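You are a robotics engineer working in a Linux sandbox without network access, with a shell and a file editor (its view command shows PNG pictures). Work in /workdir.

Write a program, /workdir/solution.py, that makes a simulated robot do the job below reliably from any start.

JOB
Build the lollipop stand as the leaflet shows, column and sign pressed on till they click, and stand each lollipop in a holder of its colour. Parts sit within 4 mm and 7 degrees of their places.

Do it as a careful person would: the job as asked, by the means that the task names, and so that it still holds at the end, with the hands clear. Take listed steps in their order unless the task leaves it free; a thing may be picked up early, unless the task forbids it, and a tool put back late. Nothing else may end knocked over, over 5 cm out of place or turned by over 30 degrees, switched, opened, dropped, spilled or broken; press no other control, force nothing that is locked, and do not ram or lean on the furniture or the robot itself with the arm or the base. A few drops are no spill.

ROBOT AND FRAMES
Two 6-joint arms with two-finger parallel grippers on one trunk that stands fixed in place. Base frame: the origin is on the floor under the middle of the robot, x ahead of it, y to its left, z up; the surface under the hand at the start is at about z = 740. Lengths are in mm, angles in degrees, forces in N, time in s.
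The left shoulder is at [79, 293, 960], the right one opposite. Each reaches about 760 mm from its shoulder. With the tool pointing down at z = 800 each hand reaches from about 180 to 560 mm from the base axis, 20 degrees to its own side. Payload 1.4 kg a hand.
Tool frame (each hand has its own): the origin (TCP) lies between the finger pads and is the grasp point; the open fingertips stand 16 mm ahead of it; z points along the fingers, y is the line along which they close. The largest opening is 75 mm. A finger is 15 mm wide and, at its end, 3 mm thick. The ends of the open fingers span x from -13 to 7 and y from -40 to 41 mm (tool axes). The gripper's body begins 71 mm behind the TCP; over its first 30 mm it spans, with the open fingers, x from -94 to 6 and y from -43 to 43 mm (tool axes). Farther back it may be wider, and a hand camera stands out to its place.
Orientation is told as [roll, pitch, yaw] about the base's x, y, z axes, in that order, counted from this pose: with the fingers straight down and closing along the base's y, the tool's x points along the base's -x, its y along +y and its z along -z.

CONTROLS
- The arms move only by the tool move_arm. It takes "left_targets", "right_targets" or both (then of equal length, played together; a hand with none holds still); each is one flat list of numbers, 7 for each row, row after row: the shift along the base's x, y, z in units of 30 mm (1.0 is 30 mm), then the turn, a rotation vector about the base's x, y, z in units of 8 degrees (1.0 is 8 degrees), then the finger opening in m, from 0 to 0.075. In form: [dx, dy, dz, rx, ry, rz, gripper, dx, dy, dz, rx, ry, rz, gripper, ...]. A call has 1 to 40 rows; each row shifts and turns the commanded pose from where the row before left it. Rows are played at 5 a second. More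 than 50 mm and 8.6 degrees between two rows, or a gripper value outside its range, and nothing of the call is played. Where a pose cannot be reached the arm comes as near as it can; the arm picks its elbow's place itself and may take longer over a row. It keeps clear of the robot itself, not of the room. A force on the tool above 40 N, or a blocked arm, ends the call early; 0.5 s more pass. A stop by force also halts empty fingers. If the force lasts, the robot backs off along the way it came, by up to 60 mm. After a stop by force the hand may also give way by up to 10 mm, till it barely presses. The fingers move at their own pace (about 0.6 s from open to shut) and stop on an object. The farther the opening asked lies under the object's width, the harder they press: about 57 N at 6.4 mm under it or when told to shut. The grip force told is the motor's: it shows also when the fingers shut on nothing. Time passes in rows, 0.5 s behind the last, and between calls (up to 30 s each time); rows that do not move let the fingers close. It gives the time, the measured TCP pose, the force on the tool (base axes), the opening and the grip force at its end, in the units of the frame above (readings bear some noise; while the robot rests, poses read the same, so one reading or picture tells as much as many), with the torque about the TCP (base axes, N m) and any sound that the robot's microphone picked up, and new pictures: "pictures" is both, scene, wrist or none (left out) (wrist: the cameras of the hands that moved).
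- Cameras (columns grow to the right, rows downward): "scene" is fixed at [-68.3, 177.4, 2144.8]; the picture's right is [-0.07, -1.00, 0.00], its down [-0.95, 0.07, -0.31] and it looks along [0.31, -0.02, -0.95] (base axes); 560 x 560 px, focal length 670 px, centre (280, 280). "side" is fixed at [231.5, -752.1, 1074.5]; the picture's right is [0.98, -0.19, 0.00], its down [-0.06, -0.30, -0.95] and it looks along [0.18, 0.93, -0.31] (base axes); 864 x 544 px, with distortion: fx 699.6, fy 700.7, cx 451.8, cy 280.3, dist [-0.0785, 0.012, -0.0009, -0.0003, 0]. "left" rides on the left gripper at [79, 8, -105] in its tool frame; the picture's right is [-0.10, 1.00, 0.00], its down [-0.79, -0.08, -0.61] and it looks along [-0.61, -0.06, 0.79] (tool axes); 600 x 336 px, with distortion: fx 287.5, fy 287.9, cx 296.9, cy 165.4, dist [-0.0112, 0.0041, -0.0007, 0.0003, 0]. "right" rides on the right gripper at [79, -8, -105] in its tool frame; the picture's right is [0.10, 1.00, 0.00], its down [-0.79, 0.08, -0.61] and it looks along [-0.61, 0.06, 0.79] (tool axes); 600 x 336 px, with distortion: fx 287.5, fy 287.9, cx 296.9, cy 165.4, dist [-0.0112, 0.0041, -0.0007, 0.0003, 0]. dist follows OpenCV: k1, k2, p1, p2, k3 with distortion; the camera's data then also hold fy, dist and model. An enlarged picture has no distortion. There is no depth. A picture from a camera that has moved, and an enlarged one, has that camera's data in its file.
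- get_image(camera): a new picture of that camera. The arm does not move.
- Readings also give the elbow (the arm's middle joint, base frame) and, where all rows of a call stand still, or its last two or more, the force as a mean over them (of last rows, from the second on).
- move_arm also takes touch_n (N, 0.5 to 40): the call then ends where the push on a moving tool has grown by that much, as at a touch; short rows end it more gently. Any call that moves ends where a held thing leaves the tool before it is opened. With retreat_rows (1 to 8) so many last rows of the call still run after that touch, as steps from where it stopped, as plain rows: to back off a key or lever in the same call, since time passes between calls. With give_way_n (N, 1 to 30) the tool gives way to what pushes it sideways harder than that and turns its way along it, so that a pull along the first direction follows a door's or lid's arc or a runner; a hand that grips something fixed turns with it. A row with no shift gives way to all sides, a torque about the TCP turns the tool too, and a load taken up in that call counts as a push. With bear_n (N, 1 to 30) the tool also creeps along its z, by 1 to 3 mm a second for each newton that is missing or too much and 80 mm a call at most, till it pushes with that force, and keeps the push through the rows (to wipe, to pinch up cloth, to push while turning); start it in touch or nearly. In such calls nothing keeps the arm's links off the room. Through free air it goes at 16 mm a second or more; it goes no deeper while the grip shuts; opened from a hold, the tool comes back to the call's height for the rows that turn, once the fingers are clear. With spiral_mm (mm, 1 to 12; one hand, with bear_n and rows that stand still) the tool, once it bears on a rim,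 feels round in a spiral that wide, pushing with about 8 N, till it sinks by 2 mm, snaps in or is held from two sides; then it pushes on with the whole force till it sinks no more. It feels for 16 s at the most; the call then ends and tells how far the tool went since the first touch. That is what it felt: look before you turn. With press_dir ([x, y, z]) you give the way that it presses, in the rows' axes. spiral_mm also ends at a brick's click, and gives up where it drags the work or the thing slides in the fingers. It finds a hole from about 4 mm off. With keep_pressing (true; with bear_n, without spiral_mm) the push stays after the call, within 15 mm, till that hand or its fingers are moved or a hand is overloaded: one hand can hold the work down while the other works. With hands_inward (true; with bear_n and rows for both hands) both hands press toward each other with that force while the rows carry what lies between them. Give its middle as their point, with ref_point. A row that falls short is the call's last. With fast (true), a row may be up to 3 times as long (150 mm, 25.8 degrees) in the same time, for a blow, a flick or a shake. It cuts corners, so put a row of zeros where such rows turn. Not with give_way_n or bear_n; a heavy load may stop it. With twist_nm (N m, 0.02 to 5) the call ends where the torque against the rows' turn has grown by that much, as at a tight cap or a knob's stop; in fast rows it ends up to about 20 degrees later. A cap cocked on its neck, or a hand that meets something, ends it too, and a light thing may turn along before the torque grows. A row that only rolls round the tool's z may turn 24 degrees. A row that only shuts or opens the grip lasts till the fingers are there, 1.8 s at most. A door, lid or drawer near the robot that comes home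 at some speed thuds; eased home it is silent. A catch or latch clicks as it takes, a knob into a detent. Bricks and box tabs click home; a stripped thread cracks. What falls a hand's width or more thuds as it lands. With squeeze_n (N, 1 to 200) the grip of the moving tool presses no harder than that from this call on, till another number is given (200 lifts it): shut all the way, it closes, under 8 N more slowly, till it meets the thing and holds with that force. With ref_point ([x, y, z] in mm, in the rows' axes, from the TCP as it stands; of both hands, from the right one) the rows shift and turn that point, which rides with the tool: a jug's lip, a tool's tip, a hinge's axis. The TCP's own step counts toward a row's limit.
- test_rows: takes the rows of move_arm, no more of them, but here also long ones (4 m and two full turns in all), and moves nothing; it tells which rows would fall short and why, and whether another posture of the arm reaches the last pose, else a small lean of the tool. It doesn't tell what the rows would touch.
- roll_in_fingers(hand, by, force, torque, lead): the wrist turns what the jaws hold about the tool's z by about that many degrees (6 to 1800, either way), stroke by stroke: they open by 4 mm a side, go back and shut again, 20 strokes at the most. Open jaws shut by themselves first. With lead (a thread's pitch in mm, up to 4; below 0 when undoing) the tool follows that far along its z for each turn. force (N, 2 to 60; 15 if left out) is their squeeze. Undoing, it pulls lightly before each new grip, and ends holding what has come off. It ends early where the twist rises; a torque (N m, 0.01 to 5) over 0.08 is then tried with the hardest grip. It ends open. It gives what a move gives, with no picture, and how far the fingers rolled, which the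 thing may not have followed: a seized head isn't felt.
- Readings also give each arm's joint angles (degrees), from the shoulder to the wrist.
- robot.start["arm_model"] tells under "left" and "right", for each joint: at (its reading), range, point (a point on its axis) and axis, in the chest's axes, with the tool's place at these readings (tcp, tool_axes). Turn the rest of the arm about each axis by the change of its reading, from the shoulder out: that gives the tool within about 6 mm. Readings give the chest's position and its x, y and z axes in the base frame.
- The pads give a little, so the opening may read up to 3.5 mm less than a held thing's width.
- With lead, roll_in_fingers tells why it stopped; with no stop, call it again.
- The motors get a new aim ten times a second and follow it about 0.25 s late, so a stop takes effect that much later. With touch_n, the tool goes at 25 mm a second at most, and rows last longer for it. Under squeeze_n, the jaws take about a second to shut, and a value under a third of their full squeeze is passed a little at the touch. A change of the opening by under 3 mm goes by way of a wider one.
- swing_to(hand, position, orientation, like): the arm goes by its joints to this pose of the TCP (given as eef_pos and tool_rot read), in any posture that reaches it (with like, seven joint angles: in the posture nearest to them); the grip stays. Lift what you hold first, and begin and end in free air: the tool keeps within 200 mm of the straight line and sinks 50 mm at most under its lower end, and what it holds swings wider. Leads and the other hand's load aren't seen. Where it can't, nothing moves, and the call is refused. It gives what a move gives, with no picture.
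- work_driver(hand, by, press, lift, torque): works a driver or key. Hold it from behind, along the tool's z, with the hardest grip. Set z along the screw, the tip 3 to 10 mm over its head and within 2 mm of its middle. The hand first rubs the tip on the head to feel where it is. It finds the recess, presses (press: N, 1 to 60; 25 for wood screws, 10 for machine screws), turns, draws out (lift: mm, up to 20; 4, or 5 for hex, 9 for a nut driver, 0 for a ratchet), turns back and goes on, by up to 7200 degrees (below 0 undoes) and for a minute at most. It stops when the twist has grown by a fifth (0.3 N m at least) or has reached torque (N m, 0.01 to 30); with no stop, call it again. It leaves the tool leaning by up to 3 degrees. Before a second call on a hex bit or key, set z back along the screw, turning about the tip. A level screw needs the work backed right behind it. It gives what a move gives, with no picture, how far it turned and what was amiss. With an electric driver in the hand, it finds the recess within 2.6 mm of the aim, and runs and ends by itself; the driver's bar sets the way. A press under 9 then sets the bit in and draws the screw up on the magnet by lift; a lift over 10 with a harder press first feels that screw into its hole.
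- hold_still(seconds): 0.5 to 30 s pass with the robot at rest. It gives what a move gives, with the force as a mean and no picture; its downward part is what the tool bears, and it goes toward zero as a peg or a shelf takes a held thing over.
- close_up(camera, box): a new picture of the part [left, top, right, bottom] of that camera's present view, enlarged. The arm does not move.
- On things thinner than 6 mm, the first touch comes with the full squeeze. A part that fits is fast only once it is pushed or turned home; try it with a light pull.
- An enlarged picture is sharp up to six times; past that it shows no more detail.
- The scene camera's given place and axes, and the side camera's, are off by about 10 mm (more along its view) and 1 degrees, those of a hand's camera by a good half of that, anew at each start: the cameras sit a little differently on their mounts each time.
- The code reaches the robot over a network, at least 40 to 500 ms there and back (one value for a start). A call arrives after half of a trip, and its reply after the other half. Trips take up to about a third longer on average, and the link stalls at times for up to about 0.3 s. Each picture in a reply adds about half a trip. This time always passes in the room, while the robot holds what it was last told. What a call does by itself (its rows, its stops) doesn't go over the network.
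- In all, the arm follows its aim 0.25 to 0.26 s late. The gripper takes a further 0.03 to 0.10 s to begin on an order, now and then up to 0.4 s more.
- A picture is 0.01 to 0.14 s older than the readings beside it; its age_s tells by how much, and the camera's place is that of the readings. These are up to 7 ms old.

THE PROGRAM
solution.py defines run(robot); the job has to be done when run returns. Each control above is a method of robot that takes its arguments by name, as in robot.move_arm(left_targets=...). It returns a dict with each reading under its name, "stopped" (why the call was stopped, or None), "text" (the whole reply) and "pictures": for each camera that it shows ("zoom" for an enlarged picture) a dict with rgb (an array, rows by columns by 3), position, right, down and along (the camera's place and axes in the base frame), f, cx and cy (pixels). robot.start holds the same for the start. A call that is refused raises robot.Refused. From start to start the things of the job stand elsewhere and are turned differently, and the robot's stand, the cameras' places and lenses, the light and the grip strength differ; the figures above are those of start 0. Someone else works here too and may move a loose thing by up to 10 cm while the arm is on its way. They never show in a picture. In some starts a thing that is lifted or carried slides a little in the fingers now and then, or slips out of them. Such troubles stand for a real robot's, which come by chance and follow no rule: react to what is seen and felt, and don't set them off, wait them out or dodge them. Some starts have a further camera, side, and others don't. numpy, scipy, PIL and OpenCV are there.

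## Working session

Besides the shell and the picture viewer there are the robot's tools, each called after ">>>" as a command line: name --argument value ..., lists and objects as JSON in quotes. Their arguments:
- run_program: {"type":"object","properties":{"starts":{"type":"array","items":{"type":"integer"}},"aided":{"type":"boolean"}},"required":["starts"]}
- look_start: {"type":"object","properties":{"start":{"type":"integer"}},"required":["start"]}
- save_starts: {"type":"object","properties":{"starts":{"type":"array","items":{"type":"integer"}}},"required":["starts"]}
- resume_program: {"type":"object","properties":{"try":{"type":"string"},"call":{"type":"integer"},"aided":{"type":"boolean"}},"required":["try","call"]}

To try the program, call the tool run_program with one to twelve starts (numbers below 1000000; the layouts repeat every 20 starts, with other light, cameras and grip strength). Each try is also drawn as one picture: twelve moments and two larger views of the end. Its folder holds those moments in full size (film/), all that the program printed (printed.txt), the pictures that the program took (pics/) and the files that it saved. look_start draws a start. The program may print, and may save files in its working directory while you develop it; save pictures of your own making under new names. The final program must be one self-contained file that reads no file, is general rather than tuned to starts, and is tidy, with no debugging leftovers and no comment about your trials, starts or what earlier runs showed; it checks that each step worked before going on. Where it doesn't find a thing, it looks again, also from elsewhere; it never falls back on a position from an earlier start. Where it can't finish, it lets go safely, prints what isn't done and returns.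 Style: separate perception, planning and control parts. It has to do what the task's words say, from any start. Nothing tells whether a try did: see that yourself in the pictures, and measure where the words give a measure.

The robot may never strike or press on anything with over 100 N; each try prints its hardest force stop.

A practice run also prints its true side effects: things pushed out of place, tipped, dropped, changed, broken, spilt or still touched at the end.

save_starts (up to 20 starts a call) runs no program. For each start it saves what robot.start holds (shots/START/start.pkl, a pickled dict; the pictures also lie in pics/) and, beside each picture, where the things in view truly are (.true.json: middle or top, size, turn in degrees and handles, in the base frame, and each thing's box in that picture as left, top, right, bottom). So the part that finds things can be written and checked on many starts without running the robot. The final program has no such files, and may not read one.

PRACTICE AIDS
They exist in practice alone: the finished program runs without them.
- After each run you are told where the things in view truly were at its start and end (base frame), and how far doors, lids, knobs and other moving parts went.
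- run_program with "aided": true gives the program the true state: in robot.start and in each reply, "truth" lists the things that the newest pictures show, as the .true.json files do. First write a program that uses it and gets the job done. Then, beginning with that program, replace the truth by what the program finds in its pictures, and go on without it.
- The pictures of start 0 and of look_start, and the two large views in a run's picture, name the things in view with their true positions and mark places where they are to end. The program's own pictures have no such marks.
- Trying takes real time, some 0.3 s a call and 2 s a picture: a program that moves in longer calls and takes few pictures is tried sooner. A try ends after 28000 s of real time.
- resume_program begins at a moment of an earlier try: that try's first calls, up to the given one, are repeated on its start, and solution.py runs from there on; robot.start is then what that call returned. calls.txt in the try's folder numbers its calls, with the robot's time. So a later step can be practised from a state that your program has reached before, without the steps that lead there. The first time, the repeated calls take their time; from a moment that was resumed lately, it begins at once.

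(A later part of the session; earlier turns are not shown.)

```bash
cd /workdir && cat dev/parts/20_perception.py
```

```text
# ======================================================================================
# Perception
# ======================================================================================

def likeness(rgb, colour):
    """How much white-balanced pixels have one of the strong colours, from about 0 to 1."""
    r, g, b = rgb[..., 0], rgb[..., 1], rgb[..., 2]
    excess = {"red": lambda: r - np.maximum(g, b) - np.abs(g - b),
              "green": lambda: 1.2 * (g - np.maximum(r, b)),
              "purple": lambda: 1.2 * np.minimum(b - g, 3 * (r - g)),
              "yellow": lambda: 1.5 * (g - b) - 1.5 * np.maximum(r - g - 0.8 * (g - b), 2 * (g - r)).clip(0),
              "printed": lambda: 1.15 * (r - g) + 0.3 * (g - b) - np.maximum(b - r, 0)}[colour]()
    return np.clip(excess / (np.maximum(np.maximum(r, g), b) + 10), 0, 1)


def sample(image, pixels, outside=0):
    """Values of an image at pixel positions (..., 2)."""
    flat = np.asarray(pixels, np.float32).reshape(-1, 2)
    padded = np.resize(flat, (-(-len(flat) // 1024), 1024, 2))
    values = cv2.remap(image, padded, None, cv2.INTER_LINEAR, borderValue=(outside,) * 4)
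    values = values.reshape(-1, *image.shape[2:])[:len(flat)]
    return values.reshape(*np.shape(pixels)[:-1], *image.shape[2:])


def camera_pose(picture):
    left, _, right = np.linalg.svd(np.c_[picture["right"], picture["down"], picture["along"]])
    return pose(left @ right, picture["position"])


class Lens:
    """The projection of a camera, from points in its own axes to pixels."""

    def __init__(self, picture):
        self.focal = np.array([picture["f"], picture.get("fy", picture["f"])])
        self.centre = np.array([picture["cx"], picture["cy"]]) - 0.5
        self.radial = np.array(picture.get("dist", (0, 0))[:2], float)
        self.size = np.array(picture["rgb"].shape[1::-1])

    def _stretch(self, flat):
        square = np.minimum((flat ** 2).sum(axis=-1, keepdims=True), 2.0)
        return 1 + square * (self.radial[0] + square * self.radial[1])

    def pixels(self, points):
        flat = points[..., :2] / np.maximum(points[..., 2:], 1.0)
        return flat * self._stretch(flat) * self.focal + self.centre

    def ray(self, pixel):
        flat = bent = (np.asarray(pixel) - self.centre) / self.focal
        for _ in range(3):
            flat = bent / self._stretch(flat)
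        return unit(np.r_[flat, 1.0])

    def shows(self, pixels, border=3):
        return ((pixels > border) & (pixels < self.size - 1 - border)).all(axis=-1)


class View:
    """A white-balanced picture with the place of its camera."""

    def __init__(self, picture, place):
        self.lens = Lens(picture)
        self.pose = place
        image = picture["rgb"].astype(np.float32)
        pixels = image[::4, ::4].reshape(-1, 3)
        grey = pixels[(pixels.min(1) > 0.72 * pixels.max(1)) & (pixels.min(1) > 50) & (pixels.max(1) < 245)]
        tint = np.median(grey / grey.mean(1, keepdims=True), axis=0) if len(grey) > 200 else np.ones(3)
        self.image = image / tint.astype(np.float32)
        self.grey = self.image.mean(axis=2)
        self._masks = {}

    @property
    def eye(self):
        return self.pose[:3, 3]

    def pixels(self, points):
        return self.lens.pixels(apply(inverse(self.pose), points))

    def on_plane(self, pixel, height):
        ray = self.pose[:3, :3] @ self.lens.ray(pixel)
        return self.eye + ray * (height - self.eye[2]) / min(ray[2], -1e-3)

    def scale(self, point):
        """Pixels to the millimetre at a point."""
        return self.lens.focal[0] / max(apply(inverse(self.pose), point)[2], 1.0)

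    def mask(self, colour):
        if colour not in self._masks:
            self._masks[colour] = np.clip((likeness(self.image, colour) - 0.2) / 0.2, 0, 1)
        return self._masks[colour]


# ---- Fitting a model to the edges in a picture ---------------------------------------

def outline(thing, solid, view, spacing):
    """Points on a solid's outline (in the thing's axes) and their outward normals in the picture."""
    pixels = view.pixels(apply(thing.pose, solid.points))
    first = cv2.convexHull(pixels.astype(np.float32), returnPoints=False)[:, 0]
    second = np.roll(first, -1)
    sides = pixels[second] - pixels[first]
    lengths = np.linalg.norm(sides, axis=1) + 1e-9
    ends = np.r_[0, np.cumsum(lengths)]
    spacing = max(spacing, ends[-1] / 400)
    marks = np.arange(spacing / 2, ends[-1], spacing)
    k = np.searchsorted(ends, marks) - 1
    depths = np.maximum(apply(inverse(view.pose) @ thing.pose, solid.points)[:, 2], 1.0)
    share = (marks - ends[k]) / lengths[k]
    share = share / depths[second[k]] / (share / depths[second[k]] + (1 - share) / depths[first[k]])
    points = solid.points[first[k]] * (1 - share[:, None]) + solid.points[second[k]] * share[:, None]
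    return points, np.c_[sides[k, 1], -sides[k, 0]] / lengths[k, None]


def visible_outline(thing, solid, view, others, spacing=4):
    points, normals = outline(thing, solid, view, spacing)
    placed = apply(thing.pose, points)
    keep = view.lens.shows(view.pixels(placed))
    if solid.shown:
        keep &= solid.shown(points, apply(inverse(thing.pose), view.eye))
    for other in [thing, *others]:
        if keep.any():
            keep[keep] = ~other.hides(placed[keep], view.eye, skip=solid if other is thing else None)
    return points[keep], normals[keep]


def nearest_edges(view, pixels, normals, colour, reach):
    """Along each normal, the offset of the likeliest edge of a solid of that colour (or NaN)."""
    offsets = np.arange(-np.ceil(reach) - 5, np.ceil(reach) + 5.1, 0.5)
    across = np.c_[-normals[:, 1], normals[:, 0]]
    lines = pixels[:, None] + offsets[None, :, None] * normals[:, None]
    lines = np.clip([lines + side * across[:, None] for side in (-1, 0, 1)], 0, view.lens.size - 1)
    profiles = sample(view.image, lines).mean(axis=0)
    slopes = 2 * np.linalg.norm(gaussian_filter1d(profiles, 1.5, axis=1, order=1), axis=2)
    smooth = gaussian_filter1d(profiles, 1.0, axis=1)
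    inside, outside = np.roll(smooth, 4, axis=1), np.roll(smooth, -4, axis=1)
    contrast = slopes / (smooth.max(axis=2) + 25)
    if colour in ("white", "dark"):
        neutral = inside.min(axis=2) + 12 > 0.72 * inside.max(axis=2)
        brighter = inside.mean(axis=2) > outside.mean(axis=2)
        merit = np.sqrt(contrast) * neutral * (np.where(brighter, 1, 0.7) if colour == "white" else ~brighter)
    else:
        step = likeness(inside, colour) - likeness(outside, colour)
        merit = np.sqrt(contrast) * np.where(step > 0.12, np.sqrt(np.abs(step)), 0)
    peaks = (slopes >= np.roll(slopes, 1, axis=1)) & (slopes > np.roll(slopes, -1, axis=1)) & (contrast > 0.022)
    merit = merit * peaks * (np.abs(offsets) <= reach) * np.exp(-0.7 * (offsets / reach) ** 2)
    best, rows = np.clip(merit.argmax(axis=1), 1, len(offsets) - 2), np.arange(len(pixels))
    before, peak, after = (slopes[rows, best + k] for k in (-1, 0, 1))
    fraction = 0.5 * (before - after) / np.minimum(before - 2 * peak + after, -1e-6)
    return np.where(merit[rows, best] > 0, offsets[best] + 0.5 * fraction, np.nan)


def trace(thing, view, others, reach):
    """Outline points of a thing (base frame), with their normals and the edge found for each."""
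    traced = [np.zeros((0, 7))]
    for solid in (solid for solid in thing.solids if solid.colour):
        points, normals = visible_outline(thing, solid, view, others)
        if len(points):
            points = apply(thing.pose, points)
            pixels = view.pixels(points)
            offsets = nearest_edges(view, pixels, normals, solid.colour, reach)
            traced.append(np.c_[points, normals, pixels + offsets[:, None] * normals])
    traced = np.vstack(traced)
    return traced[:, :3], traced[:, 3:5], traced[:, 5:]


class Fit:
    """A fitted pose, its covariance in its own axes, and the share of the outline that was seen."""

    def __init__(self, place, covariance=None, support=0.0, count=0):
        self.pose = place
        self.covariance = covariance
        self.support = support
        self.count = count
        self.merit = support * count ** 0.25


def fit_pose(thing, view, spread, reach=4.0, others=()):
    """Move a thing till its outline lies on the picture's edges.

    spread: how far it may shift along and turn about the base's axes.
    reach: how many mm off the outline may be at first.
    """
    start = current = thing.pose
    axes = np.kron(np.eye(2), start[:3, :3])
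    prior = axes.T @ np.diag(1 / np.square(spread, dtype=float)) @ axes
    widest = np.clip(reach * view.scale(thing.middle), 3, 40)
    for window in [*np.geomspace(widest, 2.5, 2 + int(np.log2(widest / 2.5) * 1.3)), 2.5]:
        points, normals, edges = trace(Thing(thing.kind, current, thing.solids), view, others, window)
        found = ~np.isnan(edges[:, 0])
        if found.sum() < 12:
            return Fit(start)
        local, normals, edges = apply(inverse(current), points[found]), normals[found], edges[found]

        def misfit(place):
            return ((view.pixels(apply(place, local)) - edges) * normals).sum(axis=1)

        for _ in range(3):
            errors = misfit(current)
            slopes = np.array([misfit(nudged(current, step)) - errors for step in np.eye(6) * 0.01]).T * 100
            weights = 0.25 / (1 + (errors / max(window / 4, 0.7)) ** 2)
            information = (slopes.T * weights) @ slopes + prior
            pull = slopes.T @ (weights * errors) + prior @ difference(start, current)
            current = nudged(current, -np.linalg.solve(information, pull))
    close = int((np.abs(misfit(current)) < 1.3).sum())
    return Fit(current, np.linalg.inv(information), close / len(points), close)


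def best_fit(candidates, view, spread, reach=4.0, others=()):
    fits = [fit_pose(candidate, view, spread, reach, others) for candidate in candidates]
    return max(fits, key=lambda fit: fit.merit)


def search_fit(candidates, view, spread, reach=4.0, others=()):
    """The best fit of a thing on the table; while it is poor, fits are begun anew from all around it."""
    kind, best = candidates[0].kind, best_fit(candidates, view, spread, reach, others)
    for _ in range(3):
        if best.support > 0.88:
            break
        place = best.pose
        around = [shift(*offset) @ place for offset in rings([(2.5 * reach, 0)], 6)]
        turned = [pose(rotation(angle * UP) @ place[:3, :3], place[:3, 3]) for angle in (12, -12, 28, -28, 45)]
        other = best_fit([Thing(kind, each) for each in around + turned], view, spread, reach, others)
        if other.merit < 1.03 * best.merit:
            break
        best = other
    return best


def band_fit(view, lollipop, way, reach):
    """A lollipop's pose, shifted along a way till its white band lies on the picture's, and how plainly that shows."""
    ring = rings([(1, 0)], 72)
    facing = ring @ apply(inverse(lollipop.pose), view.eye)
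    ring = ring[facing > 0.68 * facing.max()]
    heights = np.array([-1, -1, 1, 1]) * BAND_HALF_WIDTH + np.array([-1, 1, 1, -1]) * 0.8
    points = ring * np.sqrt(WRAPPER_RADIUS ** 2 - heights ** 2)[:, None, None] + heights[:, None, None] * UP
    shifts = np.arange(-reach, reach, 0.1)
    pixels = view.pixels(apply(lollipop.pose, points) + shifts[:, None, None, None] * way)
    colours = likeness(sample(view.image, pixels), lollipop.kind)
    steps = np.clip(colours[:, ::2] - colours[:, 1::2], -0.2, 0.5).mean(axis=2)
    scores = gaussian_filter1d(steps.mean(axis=1) + steps.min(axis=1), 3) / 2
    return shift(*shifts[scores.argmax()] * way) @ lollipop.pose, scores.max()


def stick_fit(view, tool, held, spread):
    """A held lollipop's pose with its stick turned onto the picture's, and how plainly the stick ends.

    Tries sticks within spread degrees of the one held for edges along their sides and at their end.
    """
    light = cv2.GaussianBlur(np.log(view.image + 25), (0, 0), max(0.6, 0.2 * view.scale(tool[:3, 3])))
    start = np.array([stick_angle(held), np.degrees(np.arcsin(-held[1, 2]))])
    centre, steps, counts = start, np.array([1.0, 0.5]), (int(spread), int(1.6 * spread))
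    for _ in range(2):
        grid = centre + steps * np.stack(np.meshgrid(*[np.arange(-n, n + 1) for n in counts]), -1).reshape(-1, 2)
        poses = tool @ held_lollipop(held[:3, 3], grid[:, 0]) @ turn("x", grid[:, 1])
        way = -poses[:, None, :3, 2]
        tips = poses[:, None, :3, 3] + STICK_REACH * way
        sideways = unit(np.cross(way, tips - view.eye))
        rim = unit(np.cross(sideways, way))

        def step(first, second):
            values = sample(light, np.clip(view.pixels(np.array([first, second])), 0, view.lens.size - 1))
            return np.sqrt(np.linalg.norm(values[0] - values[1], axis=-1).clip(0, 0.6))

        def flanks(distances):
            axis = tips + np.array(distances)[:, None] * way
            sides = np.array([step(axis + k * (STICK_RADIUS - 0.6) * sideways,
                                   axis + k * (STICK_RADIUS + 0.6) * sideways) for k in (1, -1)])
            return (sides.mean(axis=0) + sides.min(axis=0)).mean(axis=1) / 2

        slant = np.radians([-50, -25, 0, 25, 50])[:, None]
        outward = np.cos(slant) * rim * np.sign((rim * (view.eye - tips)).sum(-1))[..., None] + np.sin(slant) * sideways
        end = tips + (STICK_RADIUS - 0.3) * outward - 0.4 * way
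        ending = step(end - 1.3 * way, end + 1.3 * way).mean(axis=1)
        ending += flanks([-1.5, -3, -4.5, -6]) - flanks([4, 5.5, 7, 8.5])
        ending *= view.lens.shows(view.pixels(tips[:, 0] + 4 * way[:, 0]), 1)
        scores = 3 * flanks(np.arange(-52, -6, 3)) + ending - 0.1 * ((grid[:, 0] - start[0]) / spread) ** 2
        best = scores.argmax()
        centre, steps, counts = grid[best], steps / 4, (5, 4)
    trace_log("stick", scores[best] - ending[best])
    return poses[best], ending[best]


def held_lollipop_fit(view, tool, load, spread):
    """The pose of a lollipop in the fingers, from its band and its stick, and whether both show."""
    place = tool @ load.pose
    way = unit(np.cross(tool[:3, 1], place[:3, 3] - view.eye))
    for reach, angles in ((14, spread), (4, 5), (2, 2)):
        place, band = band_fit(view, Thing(load.kind, place), way, reach)
        place, ending = stick_fit(view, tool, inverse(tool) @ place, angles)
    held = inverse(tool) @ place
    trace_log("!ball", held[:3, 3], "stick", stick_angle(held), held[1, 2] * 57.3, band, ending)
    return place, band > 0.12 and ending > 0.25


def stick_in_holder(view, mouth, colour):
    """Whether a stick covers the far side of a holder's rim, and leaves its near side in full colour."""
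    toward = unit((view.eye - mouth) * (1, 1, 0))
    across = np.cross(UP, toward)

    def least_colour(radius, angles, depths):
        ring = radius * (np.outer(np.cos(np.radians(angles)), toward) + np.outer(np.sin(np.radians(angles)), across))
        values = np.mean([likeness(sample(view.image, view.pixels(mouth + ring - depth * UP)), colour)
                          for depth in depths], axis=0)
        values = gaussian_filter1d(values, 1.0)
        return values.min() / max(values.max(), 0.2)

    near, far = least_colour(7.5, np.arange(-48, 49, 4), (1, 2.5, 4)), least_colour(6, np.arange(112, 249, 5), (0,))
    trace_log("!mouth", near, far)
    return near > 0.45 and far < 0.35


def ball_cover(view, lollipop):
    """How much of a standing lollipop's ball, upright or leaning a little, shows its colour in a picture."""
    centres = apply(lollipop.pose, rings([(0, 0), (3.5, 0), (7, 0)], 8))
    disc = rings([(radius, 0) for radius in (3, 6, 8.5, 10.5)], 12) @ swung(np.eye(4), view.eye - centres[0])[:3, :3].T
    return sample(view.mask(lollipop.kind), view.pixels(centres[:, None] + disc)).mean(axis=1).max()


# ---- Finding things on the table -----------------------------------------------------

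class Plan:
    """A picture resampled on a level plane, as a map with x along its rows and y along its columns."""

    CELL, BORDER = 2.0, 96.0

    def __init__(self, view, height, region):
        self.view = view
        xs, ys = np.meshgrid(*(np.arange(low - self.BORDER, high + self.BORDER, self.CELL) for low, high in region),
                             indexing="ij")
        self.places = np.stack([xs, ys, np.full(xs.shape, height)], axis=-1)
        self.within = ((self.places[..., :2] >= np.min(region, 1)) & (self.places[..., :2] <= np.max(region, 1))).all(-1)
        self.pixels = view.pixels(self.places)

    def of(self, image):
        cell = self.CELL * self.view.scale(self.view.on_plane(self.view.lens.size / 2, TABLE_HEIGHT))
        return sample(cv2.GaussianBlur(image, (0, 0), max(0.3, 0.4 * cell)), self.pixels)

    def around(self, values, inner, outer):
        """Mean of a map over a ring round each cell."""
        steps = np.arange(-(outer // self.CELL), outer // self.CELL + 1) * self.CELL
        radii = np.hypot(*np.meshgrid(steps, steps))
        ring = ((radii >= inner) & (radii <= outer)).astype(np.float32)
        return cv2.filter2D(values, -1, ring / ring.sum(), borderType=cv2.BORDER_CONSTANT)

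    def at_offset(self, values, offset):
        return np.roll(values, np.round(-np.asarray(offset) / self.CELL).astype(int), axis=(0, 1))

    def peaks(self, score, floor, apart):
        """(cell, xy) of the local maxima over floor, the best first."""
        tops = (score == maximum_filter(score, int(apart / self.CELL) * 2 + 1)) & (score > floor) & self.within
        cells = sorted(map(tuple, np.argwhere(tops)), key=lambda cell: -score[cell])
        return [(cell, self.places[cell][:2]) for cell in cells]


def find_base(view, table, region):
    """A dark disc with a bright post, on a lighter table."""
    plan = Plan(view, table + 12, region)
    light = np.log(plan.of(view.grey) + 10)
    ways = rings([(1, 0)], 24)[:, :2]
    rim = np.mean([np.clip(plan.at_offset(light, 90 * way) - plan.at_offset(light, 68 * way), -0.25, 0.25)
                   for way in ways], axis=0)
    for cell, xy in plan.peaks(rim, 0.12, 60)[:4]:
        top = sample(view.grey, view.pixels(rings([(r, table + 52) for r in (0, 7, 14)], 8, xy)))
        disc = plan.around(light, 40, 66)[cell]
        even = plan.around(light ** 2, 40, 66)[cell] - disc ** 2 < 0.3 ** 2
        if even and np.log(np.percentile(top, 80) + 10) > disc + 0.35:
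            return Thing("base", resting_pose("base", xy, 0, table))
    return None


def find_tier(kind, view, height, region):
    """The ring of coloured holders of a tier whose foot is at that height: [(score, thing)]."""
    plan = Plan(view, height + 15, region)
    spots = {}
    for colour in {colour for colour, _ in HOLDERS[kind]}:
        mask = plan.of(view.mask(colour))
        spots[colour] = np.clip(plan.around(mask, 0, 7) - 1.5 * plan.around(mask, 13, 19), 0, 0.6) / 0.6
    yaws = np.arange(0, 90, 3.0)
    scores = np.array([np.mean([plan.at_offset(spots[colour], apply(turn("z", yaw), (*centre, 0))[:2])
                                for colour, centre in HOLDERS[kind]], axis=0) for yaw in yaws])
    best = scores.max(axis=0)
    return [(best[cell], Thing(kind, resting_pose(kind, xy, yaws[scores[:, cell[0], cell[1]].argmax()], height)))
            for cell, xy in plan.peaks(best, 0.5 if kind == "large tier" else 0.6, 40)]


def silhouette(thing, view, corner, shape, colours):
    """Where a thing shows those colours, in a window of the picture."""
    canvas = np.zeros(shape, np.float32)
    for solid in sorted(thing.solids, key=lambda s: -np.linalg.norm(apply(thing.pose, s.centre) - view.eye)):
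        hull = cv2.convexHull(np.round((view.pixels(apply(thing.pose, solid.points)) - corner) * 8).astype(np.int32))
        cv2.fillConvexPoly(canvas, hull, float(solid.colour in colours), shift=3)
    return canvas


def find_tall_part(kind, view, table, region):
    """The column or the sign, standing or lying, from the shape of its patch of colour: [(score, thing)]."""
    colours = ("yellow",) if kind == "column" else ("red", "printed")
    mask = (view.mask("yellow" if kind == "column" else "printed") > 0.3).astype(np.uint8)
    size = int(8 * view.scale(view.on_plane(view.lens.size / 2, table))) | 1
    mask = cv2.morphologyEx(mask, cv2.MORPH_CLOSE, cv2.getStructuringElement(cv2.MORPH_ELLIPSE, (size, size)))
    count, labels, boxes, centres = cv2.connectedComponentsWithStats(mask)
    found = []
    for label in range(1, count):
        spot = view.on_plane(centres[label], table + 45)
        area = boxes[label, 4] / view.scale(spot) ** 2
        if not (800 < area < 16000 and all(low < v < high for v, (low, high) in zip(spot, region))):
            continue
        border = int(60 * view.scale(spot))
        corner = np.maximum(boxes[label, :2] - border, 0)
        window = np.s_[corner[1]:boxes[label, 1] + boxes[label, 3] + border,
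                       corner[0]:boxes[label, 0] + boxes[label, 2] + border]
        patch = (labels[window] == label).astype(np.float32)
        if kind == "sign" and (view.mask("red")[window] * patch).sum() < 0.4 * patch.sum():
            continue
        options = []
        for lying, heading in [(False, a) for a in range(0, 90, 10)] + [(True, a) for a in range(0, 360, 10)]:
            level = table + (17 if lying else 60)
            xy = view.on_plane(centres[label], level)
            for _ in range(3):
                guess = Thing(kind, resting_pose(kind, xy, heading, table, lying))
                drawn = silhouette(guess, view, corner, patch.shape, colours)
                moments = cv2.moments(drawn)
                middle = corner + np.array([moments["m10"], moments["m01"]]) / max(moments["m00"], 1)
                xy = xy + view.on_plane(centres[label], level) - view.on_plane(middle, level)
            options.append(((drawn * patch).sum() / np.maximum(drawn, patch).sum() - 0.06 * lying, guess))
        found.append(max(options, key=lambda option: option[0]))
    return [(score, thing) for score, thing in found if score > 0.55]


def stick_heading(view, xy, table):
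    """The heading of a lying lollipop with its ball at xy, and how plainly its stick shows."""
    headings = np.arange(0, 360, 1.5)
    poses = shift(xy[0], xy[1], 0) @ turn("z", headings) @ resting_pose("red", (0, 0), 0, table)
    points = apply(poses, [(0, 0, -along) for along in np.arange(27, 78, 2.5)])
    sideways = 4.8 * unit(np.cross(points - view.eye, poses[:, None, :3, 2]))
    light = cv2.GaussianBlur(view.image.min(axis=2), (0, 0), max(0.4, 0.6 * view.scale(poses[0, :3, 3])))
    middle, left, right = (sample(light, view.pixels(points + k * sideways)) for k in (0, 1, -1))
    ridges = (middle - (left + right) / 2 - np.abs(left - right) / 4) / (middle + 10)
    scores = gaussian_filter1d(np.clip(ridges, -0.05, 0.16).mean(axis=1), 1.0, mode="wrap")
    return headings[scores.argmax()], scores.max()


def find_lollipops(colour, view, table, region):
    """Lollipops lying at that height, each a ball of colour with a bright stick: [(score, thing)]."""
    plan = Plan(view, table + BALL_RADIUS, region)
    mask = plan.of(view.mask(colour))
    fill, beside = plan.around(mask, 0, 13), plan.around(mask, 20, 26)
    found = []
    for cell, xy in plan.peaks(np.where(beside < 0.3, fill, 0), 0.42, 14):
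        heading, plainness = stick_heading(view, xy, table)
        if plainness > 0.02 and all(np.linalg.norm(other.position[:2] - xy) > 20 for _, other in found):
            score = fill[cell] - beside[cell] + 4 * min(plainness, 0.1)
            found.append((score, Thing(colour, resting_pose(colour, xy, heading, table))))
    return found


def find_leaflet(view, base):
    """The leaflet's easel behind the base, as an obstacle: a bright sheet leaning back."""
    width, back, top = 210, 149, 257
    sheet = np.array([(0, -width, 0), (0, width, 0), (back, width, top), (back, -width, top)], float)
    shares = np.linspace(0.08, 0.92, 10)[:, None]
    rim = np.vstack([a + shares * (b - a) for a, b in zip(sheet, np.roll(sheet, -1, axis=0))])
    inward = np.repeat(unit(np.roll(sheet, -2, axis=0) - np.roll(sheet, -1, axis=0)), len(shares), axis=0)
    paper = cv2.GaussianBlur(np.log(view.image[..., :2].mean(axis=2) + 10), (0, 0), 0.8)
    centre, steps = np.array([base.position[0] + 210, base.position[1], 0]), np.array([9, 9, 3.0])
    for counts in ((13, 26, 13), (4, 4, 4)):
        grid = centre + steps * np.stack(np.meshgrid(*[np.arange(-n, n + 1) for n in counts]), -1).reshape(-1, 3)
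        poses = turn("z", grid[:, 2])
        poses[:, :3, 3] = np.c_[grid[:, :2], np.full(len(grid), base.position[2])]
        inside, outside = (sample(paper, view.pixels(apply(poses, rim + k * inward)), np.nan) for k in (6, -6))
        scores = np.nan_to_num(np.clip(inside - outside, -0.1, 0.12)).mean(axis=1)
        centre, steps = grid[scores.argmax()], steps / 4
    easel = Solid([*sheet, (230, -width, 0), (230, width, 0)])
    return Thing("leaflet", poses[scores.argmax()], [easel], doubt=8.0)


def find_things(view, table, region, kinds, known=()):
    """Things of those kinds that rest on the table within region ((x from, to), (y from, to)), the best first.

    What belongs to the known things, or lies behind them, is left out.
    """
    found = []
    for kind in sorted(kinds, key=lambda kind: kind in LOLLIPOPS):
        finder = find_tier if kind in HOLDERS else find_lollipops if kind in LOLLIPOPS else find_tall_part
        for score, thing in sorted(finder(kind, view, table, region), key=lambda option: -option[0]):
            middle = thing.middle[None]
            taken = [*known, *(other for _, other in found if other.kind in PARTS)]
            if not any(other.distance(middle, np.zeros(1), 20)[0] < 5 or other.hides(middle, view.eye)[0]
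                       for other in taken):
                found.append((score, thing))
                if kind in PARTS:
                    break
    trace_log("found", [(t.kind, round(float(s), 2), t.position) for s, t in found])
    return [thing for _, thing in found]


def mosaic(wide, tiles, factor):
    """A picture enlarged by factor, with close-ups laid over their parts of it."""
    size = np.array(wide["rgb"].shape[1::-1]) * factor
    big = {**wide, **{key: wide[key] * factor for key in ("f", "cx", "cy")}}
    big["rgb"] = cv2.resize(wide["rgb"], tuple(size), interpolation=cv2.INTER_CUBIC)
    for tile in tiles:
        scale = big["f"] / tile["f"]
        corner = np.array([big["cx"] - scale * tile["cx"], big["cy"] - scale * tile["cy"]]) + (scale - 1) / 2
        cv2.warpAffine(tile["rgb"], np.c_[np.eye(2) * scale, corner], tuple(size), big["rgb"],
                       borderMode=cv2.BORDER_TRANSPARENT)
    return big
```

```bash
cd /workdir && cat dev/parts/25_calibration.py dev/parts/28_world.py
```

```text
# ---- Where the hands and their cameras truly are -------------------------------------

class Calibration:
    """A Kalman filter over the errors of both arms and the poses of the landmarks they have seen.

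    An arm has joint offsets, joints that yield to gravity, a camera that sits a little off its
    place, and slack, which is new in each picture. The first state is the error of the table's height.
    """

    OFFSETS, YIELDING, MOUNT, SLACK = (slice(6 * k, 6 * k + 6) for k in range(4))
    ARM_SPREAD = np.r_[2, 2, 2, 2, 2, 3, 0.01, 0.25, 0.25, 0.4, 0.4, 0.01,
                       5, 5, 5, 1, 1, 1, 0.12, 0.08, 0.08, 0.12, 0.12, 0.15]
    FIT_FLOOR = np.diag(np.square([0.15, 0.15, 0.15, 0.1, 0.1, 0.15]))

    def __init__(self, mounts):
        self.mounts = mounts
        self.state, self.covariance = np.zeros(1), np.array([[9.0]])
        self.blocks, self.anchors = {}, {}
        for side in SIDES:
            self._start_block(side, self.ARM_SPREAD)

    def _start_block(self, name, spread):
        if name not in self.blocks:
            self.blocks[name] = len(self.state) + np.arange(len(spread))
            self.state = np.pad(self.state, (0, len(spread)))
            self.covariance = np.pad(self.covariance, (0, len(spread)))
        self._forget(self.blocks[name], spread)

    def _forget(self, indices, spread):
        self.state[indices] = self.covariance[indices] = self.covariance[:, indices] = 0
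        self.covariance[indices, indices] = np.square(spread)

    @property
    def table(self):
        return TABLE_HEIGHT + self.state[0]

    def joint_errors(self, side, joints, state=None):
        errors = (self.state if state is None else state)[self.blocks[side]]
        sag = errors[self.YIELDING] * ARMS[side].gravity_torques(joints)
        return errors[self.OFFSETS] + errors[self.SLACK] + sag

    def read_joints(self, side, joints):
        """What the joints read when they truly stand at these angles."""
        return joints - self.joint_errors(side, joints - self.joint_errors(side, joints))

    def mount(self, side, state=None):
        """The hand camera's pose in the tool's axes."""
        return nudged(self.mounts[side], (self.state if state is None else state)[self.blocks[side]][self.MOUNT])

    def camera(self, side, read, state=None):
        return ARMS[side].forward(read + self.joint_errors(side, read, state)) @ self.mount(side, state)

    def anchor(self, name, place, spread):
        """Begin to track a landmark, or begin anew; spread is along and about the base's axes."""
        self.anchors[name] = shift(0, 0, -self.state[0]) @ place
        self._start_block(name, spread)

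    def loosen(self, name, spread):
        self.covariance[self.blocks[name], self.blocks[name]] += np.square(spread)

    def landmark(self, name, state=None):
        state = self.state if state is None else state
        anchor, change = self.anchors[name], state[self.blocks[name]]
        return pose(rotation(change[3:]) @ anchor[:3, :3], anchor[:3, 3] + change[:3] + state[0] * UP)

    def new_picture(self, side):
        self._forget(self.blocks[side][self.SLACK], self.ARM_SPREAD[self.SLACK])

    def observe(self, side, read, name, seen, covariance):
        """Take in a landmark's pose in a hand camera's axes; False if it is at odds with the rest."""

        def miss(state):
            return difference(seen, inverse(self.camera(side, read, state)) @ self.landmark(name, state))

        state = self.state
        steps = np.eye(len(state)) * 0.01
        for _ in range(3):
            errors, slopes = miss(state), np.zeros((6, len(state)))
            for k in np.r_[0, self.blocks[side], self.blocks[name]]:
                slopes[:, k] = (miss(state + steps[k]) - errors) * 100
            innovation = slopes @ (state - self.state) - errors
            certainty = np.linalg.inv(slopes @ self.covariance @ slopes.T + covariance + self.FIT_FLOOR)
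            gain = self.covariance @ slopes.T @ certainty
            state = self.state + gain @ innovation
        surprise = innovation @ certainty @ innovation
        trace_log("!observe", side, name, surprise, innovation)
        if surprise > 60:
            return False
        covariance = self.covariance - gain @ slopes @ self.covariance
        self.state, self.covariance = state, (covariance + covariance.T) / 2
        return True


# ---- What is known of the table ------------------------------------------------------

class World:
    """The loose things, the obstacles, and the stand as far as it is built."""

    ROBOT = Thing("robot", np.eye(4), [box_solid((-40, 186), (-405, 405), (826, 900)),
                                       box_solid((-80, 80), (-80, 80), (826, 1600))])
    TABLE = [box_solid((100, 1100), (-1100, 1100), (-40, 0))]

    def __init__(self, calibration):
        self.calibration = calibration
        self.leaflet = Thing("leaflet", np.eye(4), [box_solid((620, 1000), (-400, 500), (700, 1000))])
        self.loose = []
        self.built = []
        self.filled = []
        self.doubted = []

    @property
    def table(self):
        return self.calibration.table

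    def part(self, kind):
        return Thing(kind, self.calibration.landmark(kind))

    def seat(self, kind):
        """Where a part belongs; the same turned by quarter turns is as good."""
        if kind in ("small tier", "sign") and "column" in self.built:
            return self.part("column").pose @ shift(0, 0, SEAT_HEIGHTS[kind] - SEAT_HEIGHTS["column"])
        return self.part("base").pose @ shift(0, 0, SEAT_HEIGHTS[kind])

    def free_holders(self, colour):
        return [(tier, k) for tier in HOLDERS for k, (shade, _) in enumerate(HOLDERS[tier])
                if shade == colour and (tier, k) not in self.filled]

    def remaining(self):
        """What is not yet in its place, in the order of the leaflet."""
        return [kind for kind in STEPS
                for _ in (self.free_holders(kind) if kind in LOLLIPOPS else {kind} - {*self.built})]

    def missing(self):
        """What is neither in its place nor known to lie on the table."""
        return Counter(self.remaining()) - Counter(thing.kind for thing in self.loose)

    def mouth(self, holder):
        """The middle of the rim of a holder (tier, number)."""
        tier, number = holder
        return apply(self.part(tier).pose, (*HOLDERS[tier][number][1], TIER_HEIGHT))

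    def standing(self, holder):
        """The lollipop as it stands, or will stand, in a holder."""
        tier, number = holder
        colour, centre = HOLDERS[tier][number]
        return Thing(colour, self.part(tier).pose @ shift(*centre, TIER_HEIGHT - HOLDER_DEPTH + STICK_REACH), doubt=3.0)

    def stand(self):
        return [self.part(kind) for kind in self.built] + [self.standing(holder) for holder in self.filled]

    def things(self, but=None):
        return self.stand() + [thing for thing in [*self.loose, self.leaflet] if thing is not but]

    def obstacles(self, but=None):
        return [self.ROBOT, Thing("table", shift(0, 0, self.table), self.TABLE), *self.things(but)]


class Eyes:
    """Takes pictures, and keeps the world and the calibration up to date with them."""

    REGION = ((120, 860), (-640, 760))
    ON_TABLE = (30, 30, 0.3, 0.15, 0.15, 30)

    def __init__(self, robot, world):
        self.robot, self.world, self.calibration = robot, world, world.calibration
        self.lenses = {side: Lens(robot.start["pictures"][side]) for side in SIDES}
        self.scene = self.base = None
        self.scene_pose = camera_pose(robot.start["pictures"]["scene"])
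        self.pairs = []
        self.dismissed = []

    # The scene camera

    def _scene_view(self):
        wide = self.robot.get_image(camera="scene")["pictures"]["scene"]
        view = View(wide, self.scene_pose)
        factor = int(np.clip(np.ceil(0.8 / view.scale(np.array([400, 50, TABLE_HEIGHT]))), 2, 3))
        xs, ys = (np.linspace(*span, 30) for span in self.REGION)
        pixels = view.pixels(np.array(list(itertools.product(xs, ys, [TABLE_HEIGHT]))))
        tile = view.lens.size // factor
        corners = np.unique(pixels[view.lens.shows(pixels)] // tile, axis=0).astype(int) * tile
        tiles = [self.robot.close_up(camera="scene", box=np.r_[corner, corner + tile].tolist())["pictures"]["zoom"]
                 for corner in corners]
        return View(mosaic(wide, tiles, factor), self.scene_pose)

    def survey(self):
        """Find the loose things anew from above; the arms have to be parked."""
        world = self.world
        self.scene = self._scene_view()
        world.loose = []
        if not world.built:
            base = find_base(self.scene, world.table, self.REGION)
            if base:
                self._take_base(base)
                base.pixel = self.scene.pixels(base.middle)
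        self._review_holders(self.scene)
        self._take_things(self.scene, self.REGION)
        for thing in world.loose:
            thing.pixel = self.scene.pixels(thing.middle)

    def _review_holders(self, view):
        """Put right which holders are taken, where a picture shows it plainly."""
        world = self.world
        for holder in [(tier, k) for tier in HOLDERS if tier in world.built for k in range(len(HOLDERS[tier]))]:
            lollipop = world.standing(holder)
            cover, spots = ball_cover(view, lollipop), lollipop.position + rings([(0, 15), (13, 8)], 6)
            hidden = any(thing.hides(spots, view.eye).any() for thing in world.stand())
            trace_log("!review", holder, holder in world.filled, cover, hidden)
            if holder in world.filled and not hidden and cover < 0.15:
                world.filled.remove(holder)
            elif holder in world.doubted and cover > 0.7:
                world.filled.append(holder)
        world.doubted = []

    def _take_base(self, base):
        self.calibration.anchor("base", base.pose, self.ON_TABLE)
        self.world.built.append("base")
        self.base = base
        self.world.leaflet = find_leaflet(self.scene, base)
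        self.world.leaflet.pixel = self.scene.pixels(self.world.leaflet.middle)

    def _take_things(self, view, region):
        world = self.world
        for thing in find_things(view, world.table, region, list(world.missing()), world.things()):
            known = [other.position for other in world.loose + self.dismissed if other.kind == thing.kind]
            if thing.kind in world.missing() and all(np.linalg.norm(thing.position - p) > 24 for p in known):
                thing.doubt = 5.0 if len(self.pairs) > 1 else 25.0
                world.loose.append(thing)

    def scan(self, arm, region):
        """Look for the missing things with a hand camera."""
        view = self._hand_view(arm)
        base = not self.world.built and find_base(view, self.world.table, region)
        if base:
            self._take_base(base)
        self._take_things(view, region)

    def _align_scene(self, pixel, point):
        """Correct the scene camera, and all that it alone has seen, by a point that a hand camera has measured."""
        given = camera_pose(self.robot.start["pictures"]["scene"])
        self.pairs.append((self.scene.lens.ray(pixel), point))
        rays, points = (np.array(column) for column in zip(*self.pairs))

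        def misses(change):
            seen = apply(inverse(nudged(given, change)), points)
            off = np.cross(seen, rays) / 2
            return np.r_[(off / (1 + (off ** 2).sum(axis=1, keepdims=True) / 9) ** 0.35).ravel(),
                         change / (12, 12, 20, 1.2, 1.2, 1.2)]

        self.scene.pose = self.scene_pose = nudged(given, least_squares(misses, np.zeros(6)).x)
        for thing in self.world.things():
            if thing.pixel is not None:
                thing.pose = shift(*self.scene.on_plane(thing.pixel, thing.middle[2]) - thing.middle) @ thing.pose
                thing.doubt = min(thing.doubt, 8.0 if len(self.pairs) < 4 else 5.0)

    def unchanged(self):
        """Whether the loose things that the scene camera can see still show their colours in their places."""
        view = View(self.robot.get_image(camera="scene")["pictures"]["scene"], self.scene_pose)
        for thing in self.world.loose:
            colour = {"large tier": "green", "small tier": "purple", "column": "yellow", "sign": "red"}
            solids = [s for s in thing.solids if s.colour == colour.get(thing.kind, thing.kind)]
            points = apply(thing.pose, [solid.centre for solid in solids])
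            hidden = np.any([other.hides(points, view.eye) for other in self.world.obstacles(thing)], axis=0)
            points = points[view.lens.shows(view.pixels(points)) & ~hidden]
            around = points[:, None] + rings([(0, 0), (5, 0), (9, 0)], 8)
            if len(points) and sample(view.mask(solids[0].colour), view.pixels(around)).max(axis=1).mean() < 0.4:
                trace_log("!changed", thing.kind, thing.position)
                return False
        return True

    # The hand cameras

    def _hand_view(self, arm, things=(), margin=10.0):
        """A picture from a hand's camera, enlarged so far that it still shows the things."""
        side, lens = arm.side, self.lenses[arm.side]
        self.calibration.new_picture(side)
        box = np.r_[0, 0, lens.size]
        if things:
            back = inverse(self.calibration.camera(side, arm.read_joints))
            points = np.vstack([apply(back @ thing.pose, solid.points) for thing in things for solid in thing.solids])
            pixels, border = lens.pixels(points), margin * lens.focal[0] / max(points[:, 2].mean(), 100)
            low, high = pixels.min(axis=0) - border, pixels.max(axis=0) + border
            size = np.clip((np.minimum(high, lens.size) - np.maximum(low, 0)) / lens.size, 0.3, 1).max() * lens.size
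            corner = np.clip((np.minimum(high, lens.size) + np.maximum(low, 0) - size) / 2, 0, lens.size - size)
            box = np.r_[corner, corner + size]
        if box[2] - box[0] > 0.9 * lens.size[0]:
            picture = self.robot.get_image(camera=side)["pictures"][side]
        else:
            picture = self.robot.close_up(camera=side, box=box.round().astype(int).tolist())["pictures"]["zoom"]
        arm.read_pose = camera_pose(picture) @ inverse(self.calibration.mounts[side])
        trace_log("ctx", side, self.calibration.camera(side, arm.read_joints), arm.pose, arm.gap, arm.load, [(t.kind, t.pose) for t in self.world.things() if t.kind != "leaflet"], self.world.table)
        return View(picture, self.calibration.camera(side, arm.read_joints))

    def _in_the_way(self, arm, kind=None, but=None):
        """All that may hide a thing from a hand's camera."""
        things = [thing for thing in self.world.things(but) if thing.kind != kind] + hand_things(arm.pose, arm.gap)
        return things + ([Thing(arm.load.kind, arm.pose @ arm.load.pose)] if arm.load else [])

    def _observe(self, arm, view, kind, fit):
        seen = nearest_turn(fit.pose, self.calibration.landmark(kind))
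        axes = np.kron(np.eye(2), seen[:3, :3].T @ fit.pose[:3, :3])
        taken = self.calibration.observe(arm.side, arm.read_joints, kind, inverse(view.pose) @ seen,
                                         axes @ fit.covariance @ axes.T)
        view.pose = self.calibration.camera(arm.side, arm.read_joints)
        return taken

    def _fit_on_table(self, arm, view, thing, search):
        kind, table = thing.kind, self.world.table
        region = [(v - search, v + search) for v in thing.middle[:2]]
        others = self._in_the_way(arm, "base" if kind == "base" else None, thing)
        found = []
        for height in (0, -18, 18) if search > 80 else (0,) if search > 20 else ():
            options = [find_base(view, table + height, region)] if kind == "base" else \
                find_things(view, table + height, region, [kind], self.world.stand())
            found += sorted(filter(None, options), key=lambda other: np.linalg.norm(other.middle - thing.middle))[:1]
        if kind not in LOLLIPOPS:
            reach = 8 if search > 80 or kind == "base" else 4
            fit = search_fit([thing, *found], view, (20, 20, 20, 5, 5, 20), reach, others)
            return fit, fit.support > (0.85 if kind == "base" else 0.75)
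        guesses = found if search > 20 else [thing]
        fit = best_fit(guesses, view, (8, 8, 0.7, 0.3, 0.3, 4), 4, others) if guesses else Fit(thing.pose)
        fit.pose, band = band_fit(view, Thing(kind, fit.pose), unit(fit.pose[:3, 2] * (1, 1, 0)), 14)
        trace_log("!band", band)
        return fit, fit.support > 0.5 and band > 0.1

    def measure(self, arm, thing, search=60.0):
        """Measure a thing that rests on the table within search mm of where it is thought to be."""
        kind, table = thing.kind, self.world.table
        view = self._hand_view(arm, [thing], search * 0.7)
        trace_log("guess", thing, search)
        fit, good = self._fit_on_table(arm, view, thing, search)
        trace_log("!measure", kind, fit.support, fit.count, fit.pose[:3, 3] - thing.position)
        trace_log("fit", Thing(kind, fit.pose), view.pose)
        if not good or fit.count < 25:
            return False
        seen = Thing(kind, fit.pose)
        place = resting_pose(kind, seen.middle, heading_of(seen), table, is_lying(seen))
        if kind not in LOLLIPOPS:
            if thing.sightings and self._observe(arm, view, kind, fit):
                thing.sightings += 1
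            else:
                self.calibration.anchor(kind, place, self.ON_TABLE)
                thing.sightings = int(self._observe(arm, view, kind, fit))
            place = self.calibration.landmark(kind) if thing.sightings else seen.pose
        pixel, thing.pixel, thing.pose, thing.doubt = thing.pixel, None, place, 0.0
        if pixel is not None:
            self._align_scene(pixel, thing.middle)
        return True

    def check_stand(self, arm, kinds, view=None):
        """Refine the calibration on built parts; returns those that were seen to be in their places."""
        view = view or self._hand_view(arm, [self.world.part(kind) for kind in kinds])
        seen = []
        for kind in kinds:
            fit = fit_pose(self.world.part(kind), view, (5, 5, 5, 2, 2, 4), 4, self._in_the_way(arm, kind))
            trace_log("!stand", kind, fit.support, fit.count)
            trace_log("fit", Thing(kind, fit.pose), view.pose)
            if fit.support > 0.5 and fit.count > 40 and self._observe(arm, view, kind, fit):
                seen.append(kind)
        return seen

    def check_load(self, arm, landmarks=(), spread=8.0):
        """Measure how a thing sits in the fingers, and the arm's pose by parts of the stand; False if it can't."""
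        load = arm.load
        shown = [Thing(load.kind, arm.pose @ load.pose), *(self.world.part(kind) for kind in landmarks)]
        view = self._hand_view(arm, shown, 10 + spread)
        tool, fingers = arm.pose, hand_things(arm.pose, arm.gap)
        if load.kind in LOLLIPOPS:
            place, good = held_lollipop_fit(view, tool, load, spread)
        else:
            guess = Thing(load.kind, tool @ load.pose)
            fit = fit_pose(guess, view, (3, 3, 3, 3, 3, 3), 4, fingers)
            if fit.support < 0.7:
                slid = [Thing(load.kind, tool @ turn("y", a) @ shift(x, 0, z) @ load.pose)
                        for a in (0, 7, -7, 15, -15) for x, z in ((0, 0), (5, 3), (-5, 3))]
                fit = best_fit(slid, view, (6, 6, 6, 5, 5, 5), 5, fingers)
            place, good = fit.pose, fit.support > 0.5
            trace_log("!held", fit.support, fit.count, difference(tool @ load.pose, place))
        trace_log("fit", Thing(load.kind, place), view.pose)
        if good:
            load.pose = inverse(tool) @ place
        self.check_stand(arm, landmarks, view)
        return good

    def in_holder(self, arm, holder):
        """Whether the held lollipop's stick goes into the holder, as far as that can be seen."""
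        tier = self.world.part(holder[0])
        view = self._hand_view(arm, [tier])
        self.check_stand(arm, [tier.kind], view)
        mouth = self.world.mouth(holder)
        rim = mouth + rings([(7, 1)], 8)
        return any(thing.hides(rim, view.eye).any() for thing in self.world.stand()) \
            or stick_in_holder(view, mouth, arm.load.kind)

    def stands(self, arm, holder):
        """Whether a lollipop stands in its holder."""
        lollipop = self.world.standing(holder)
        view = self._hand_view(arm, [lollipop], 15)
        trace_log("!stands", ball_cover(view, lollipop))
        trace_log("fit", lollipop, view.pose)
        return ball_cover(view, lollipop) > 0.4
```

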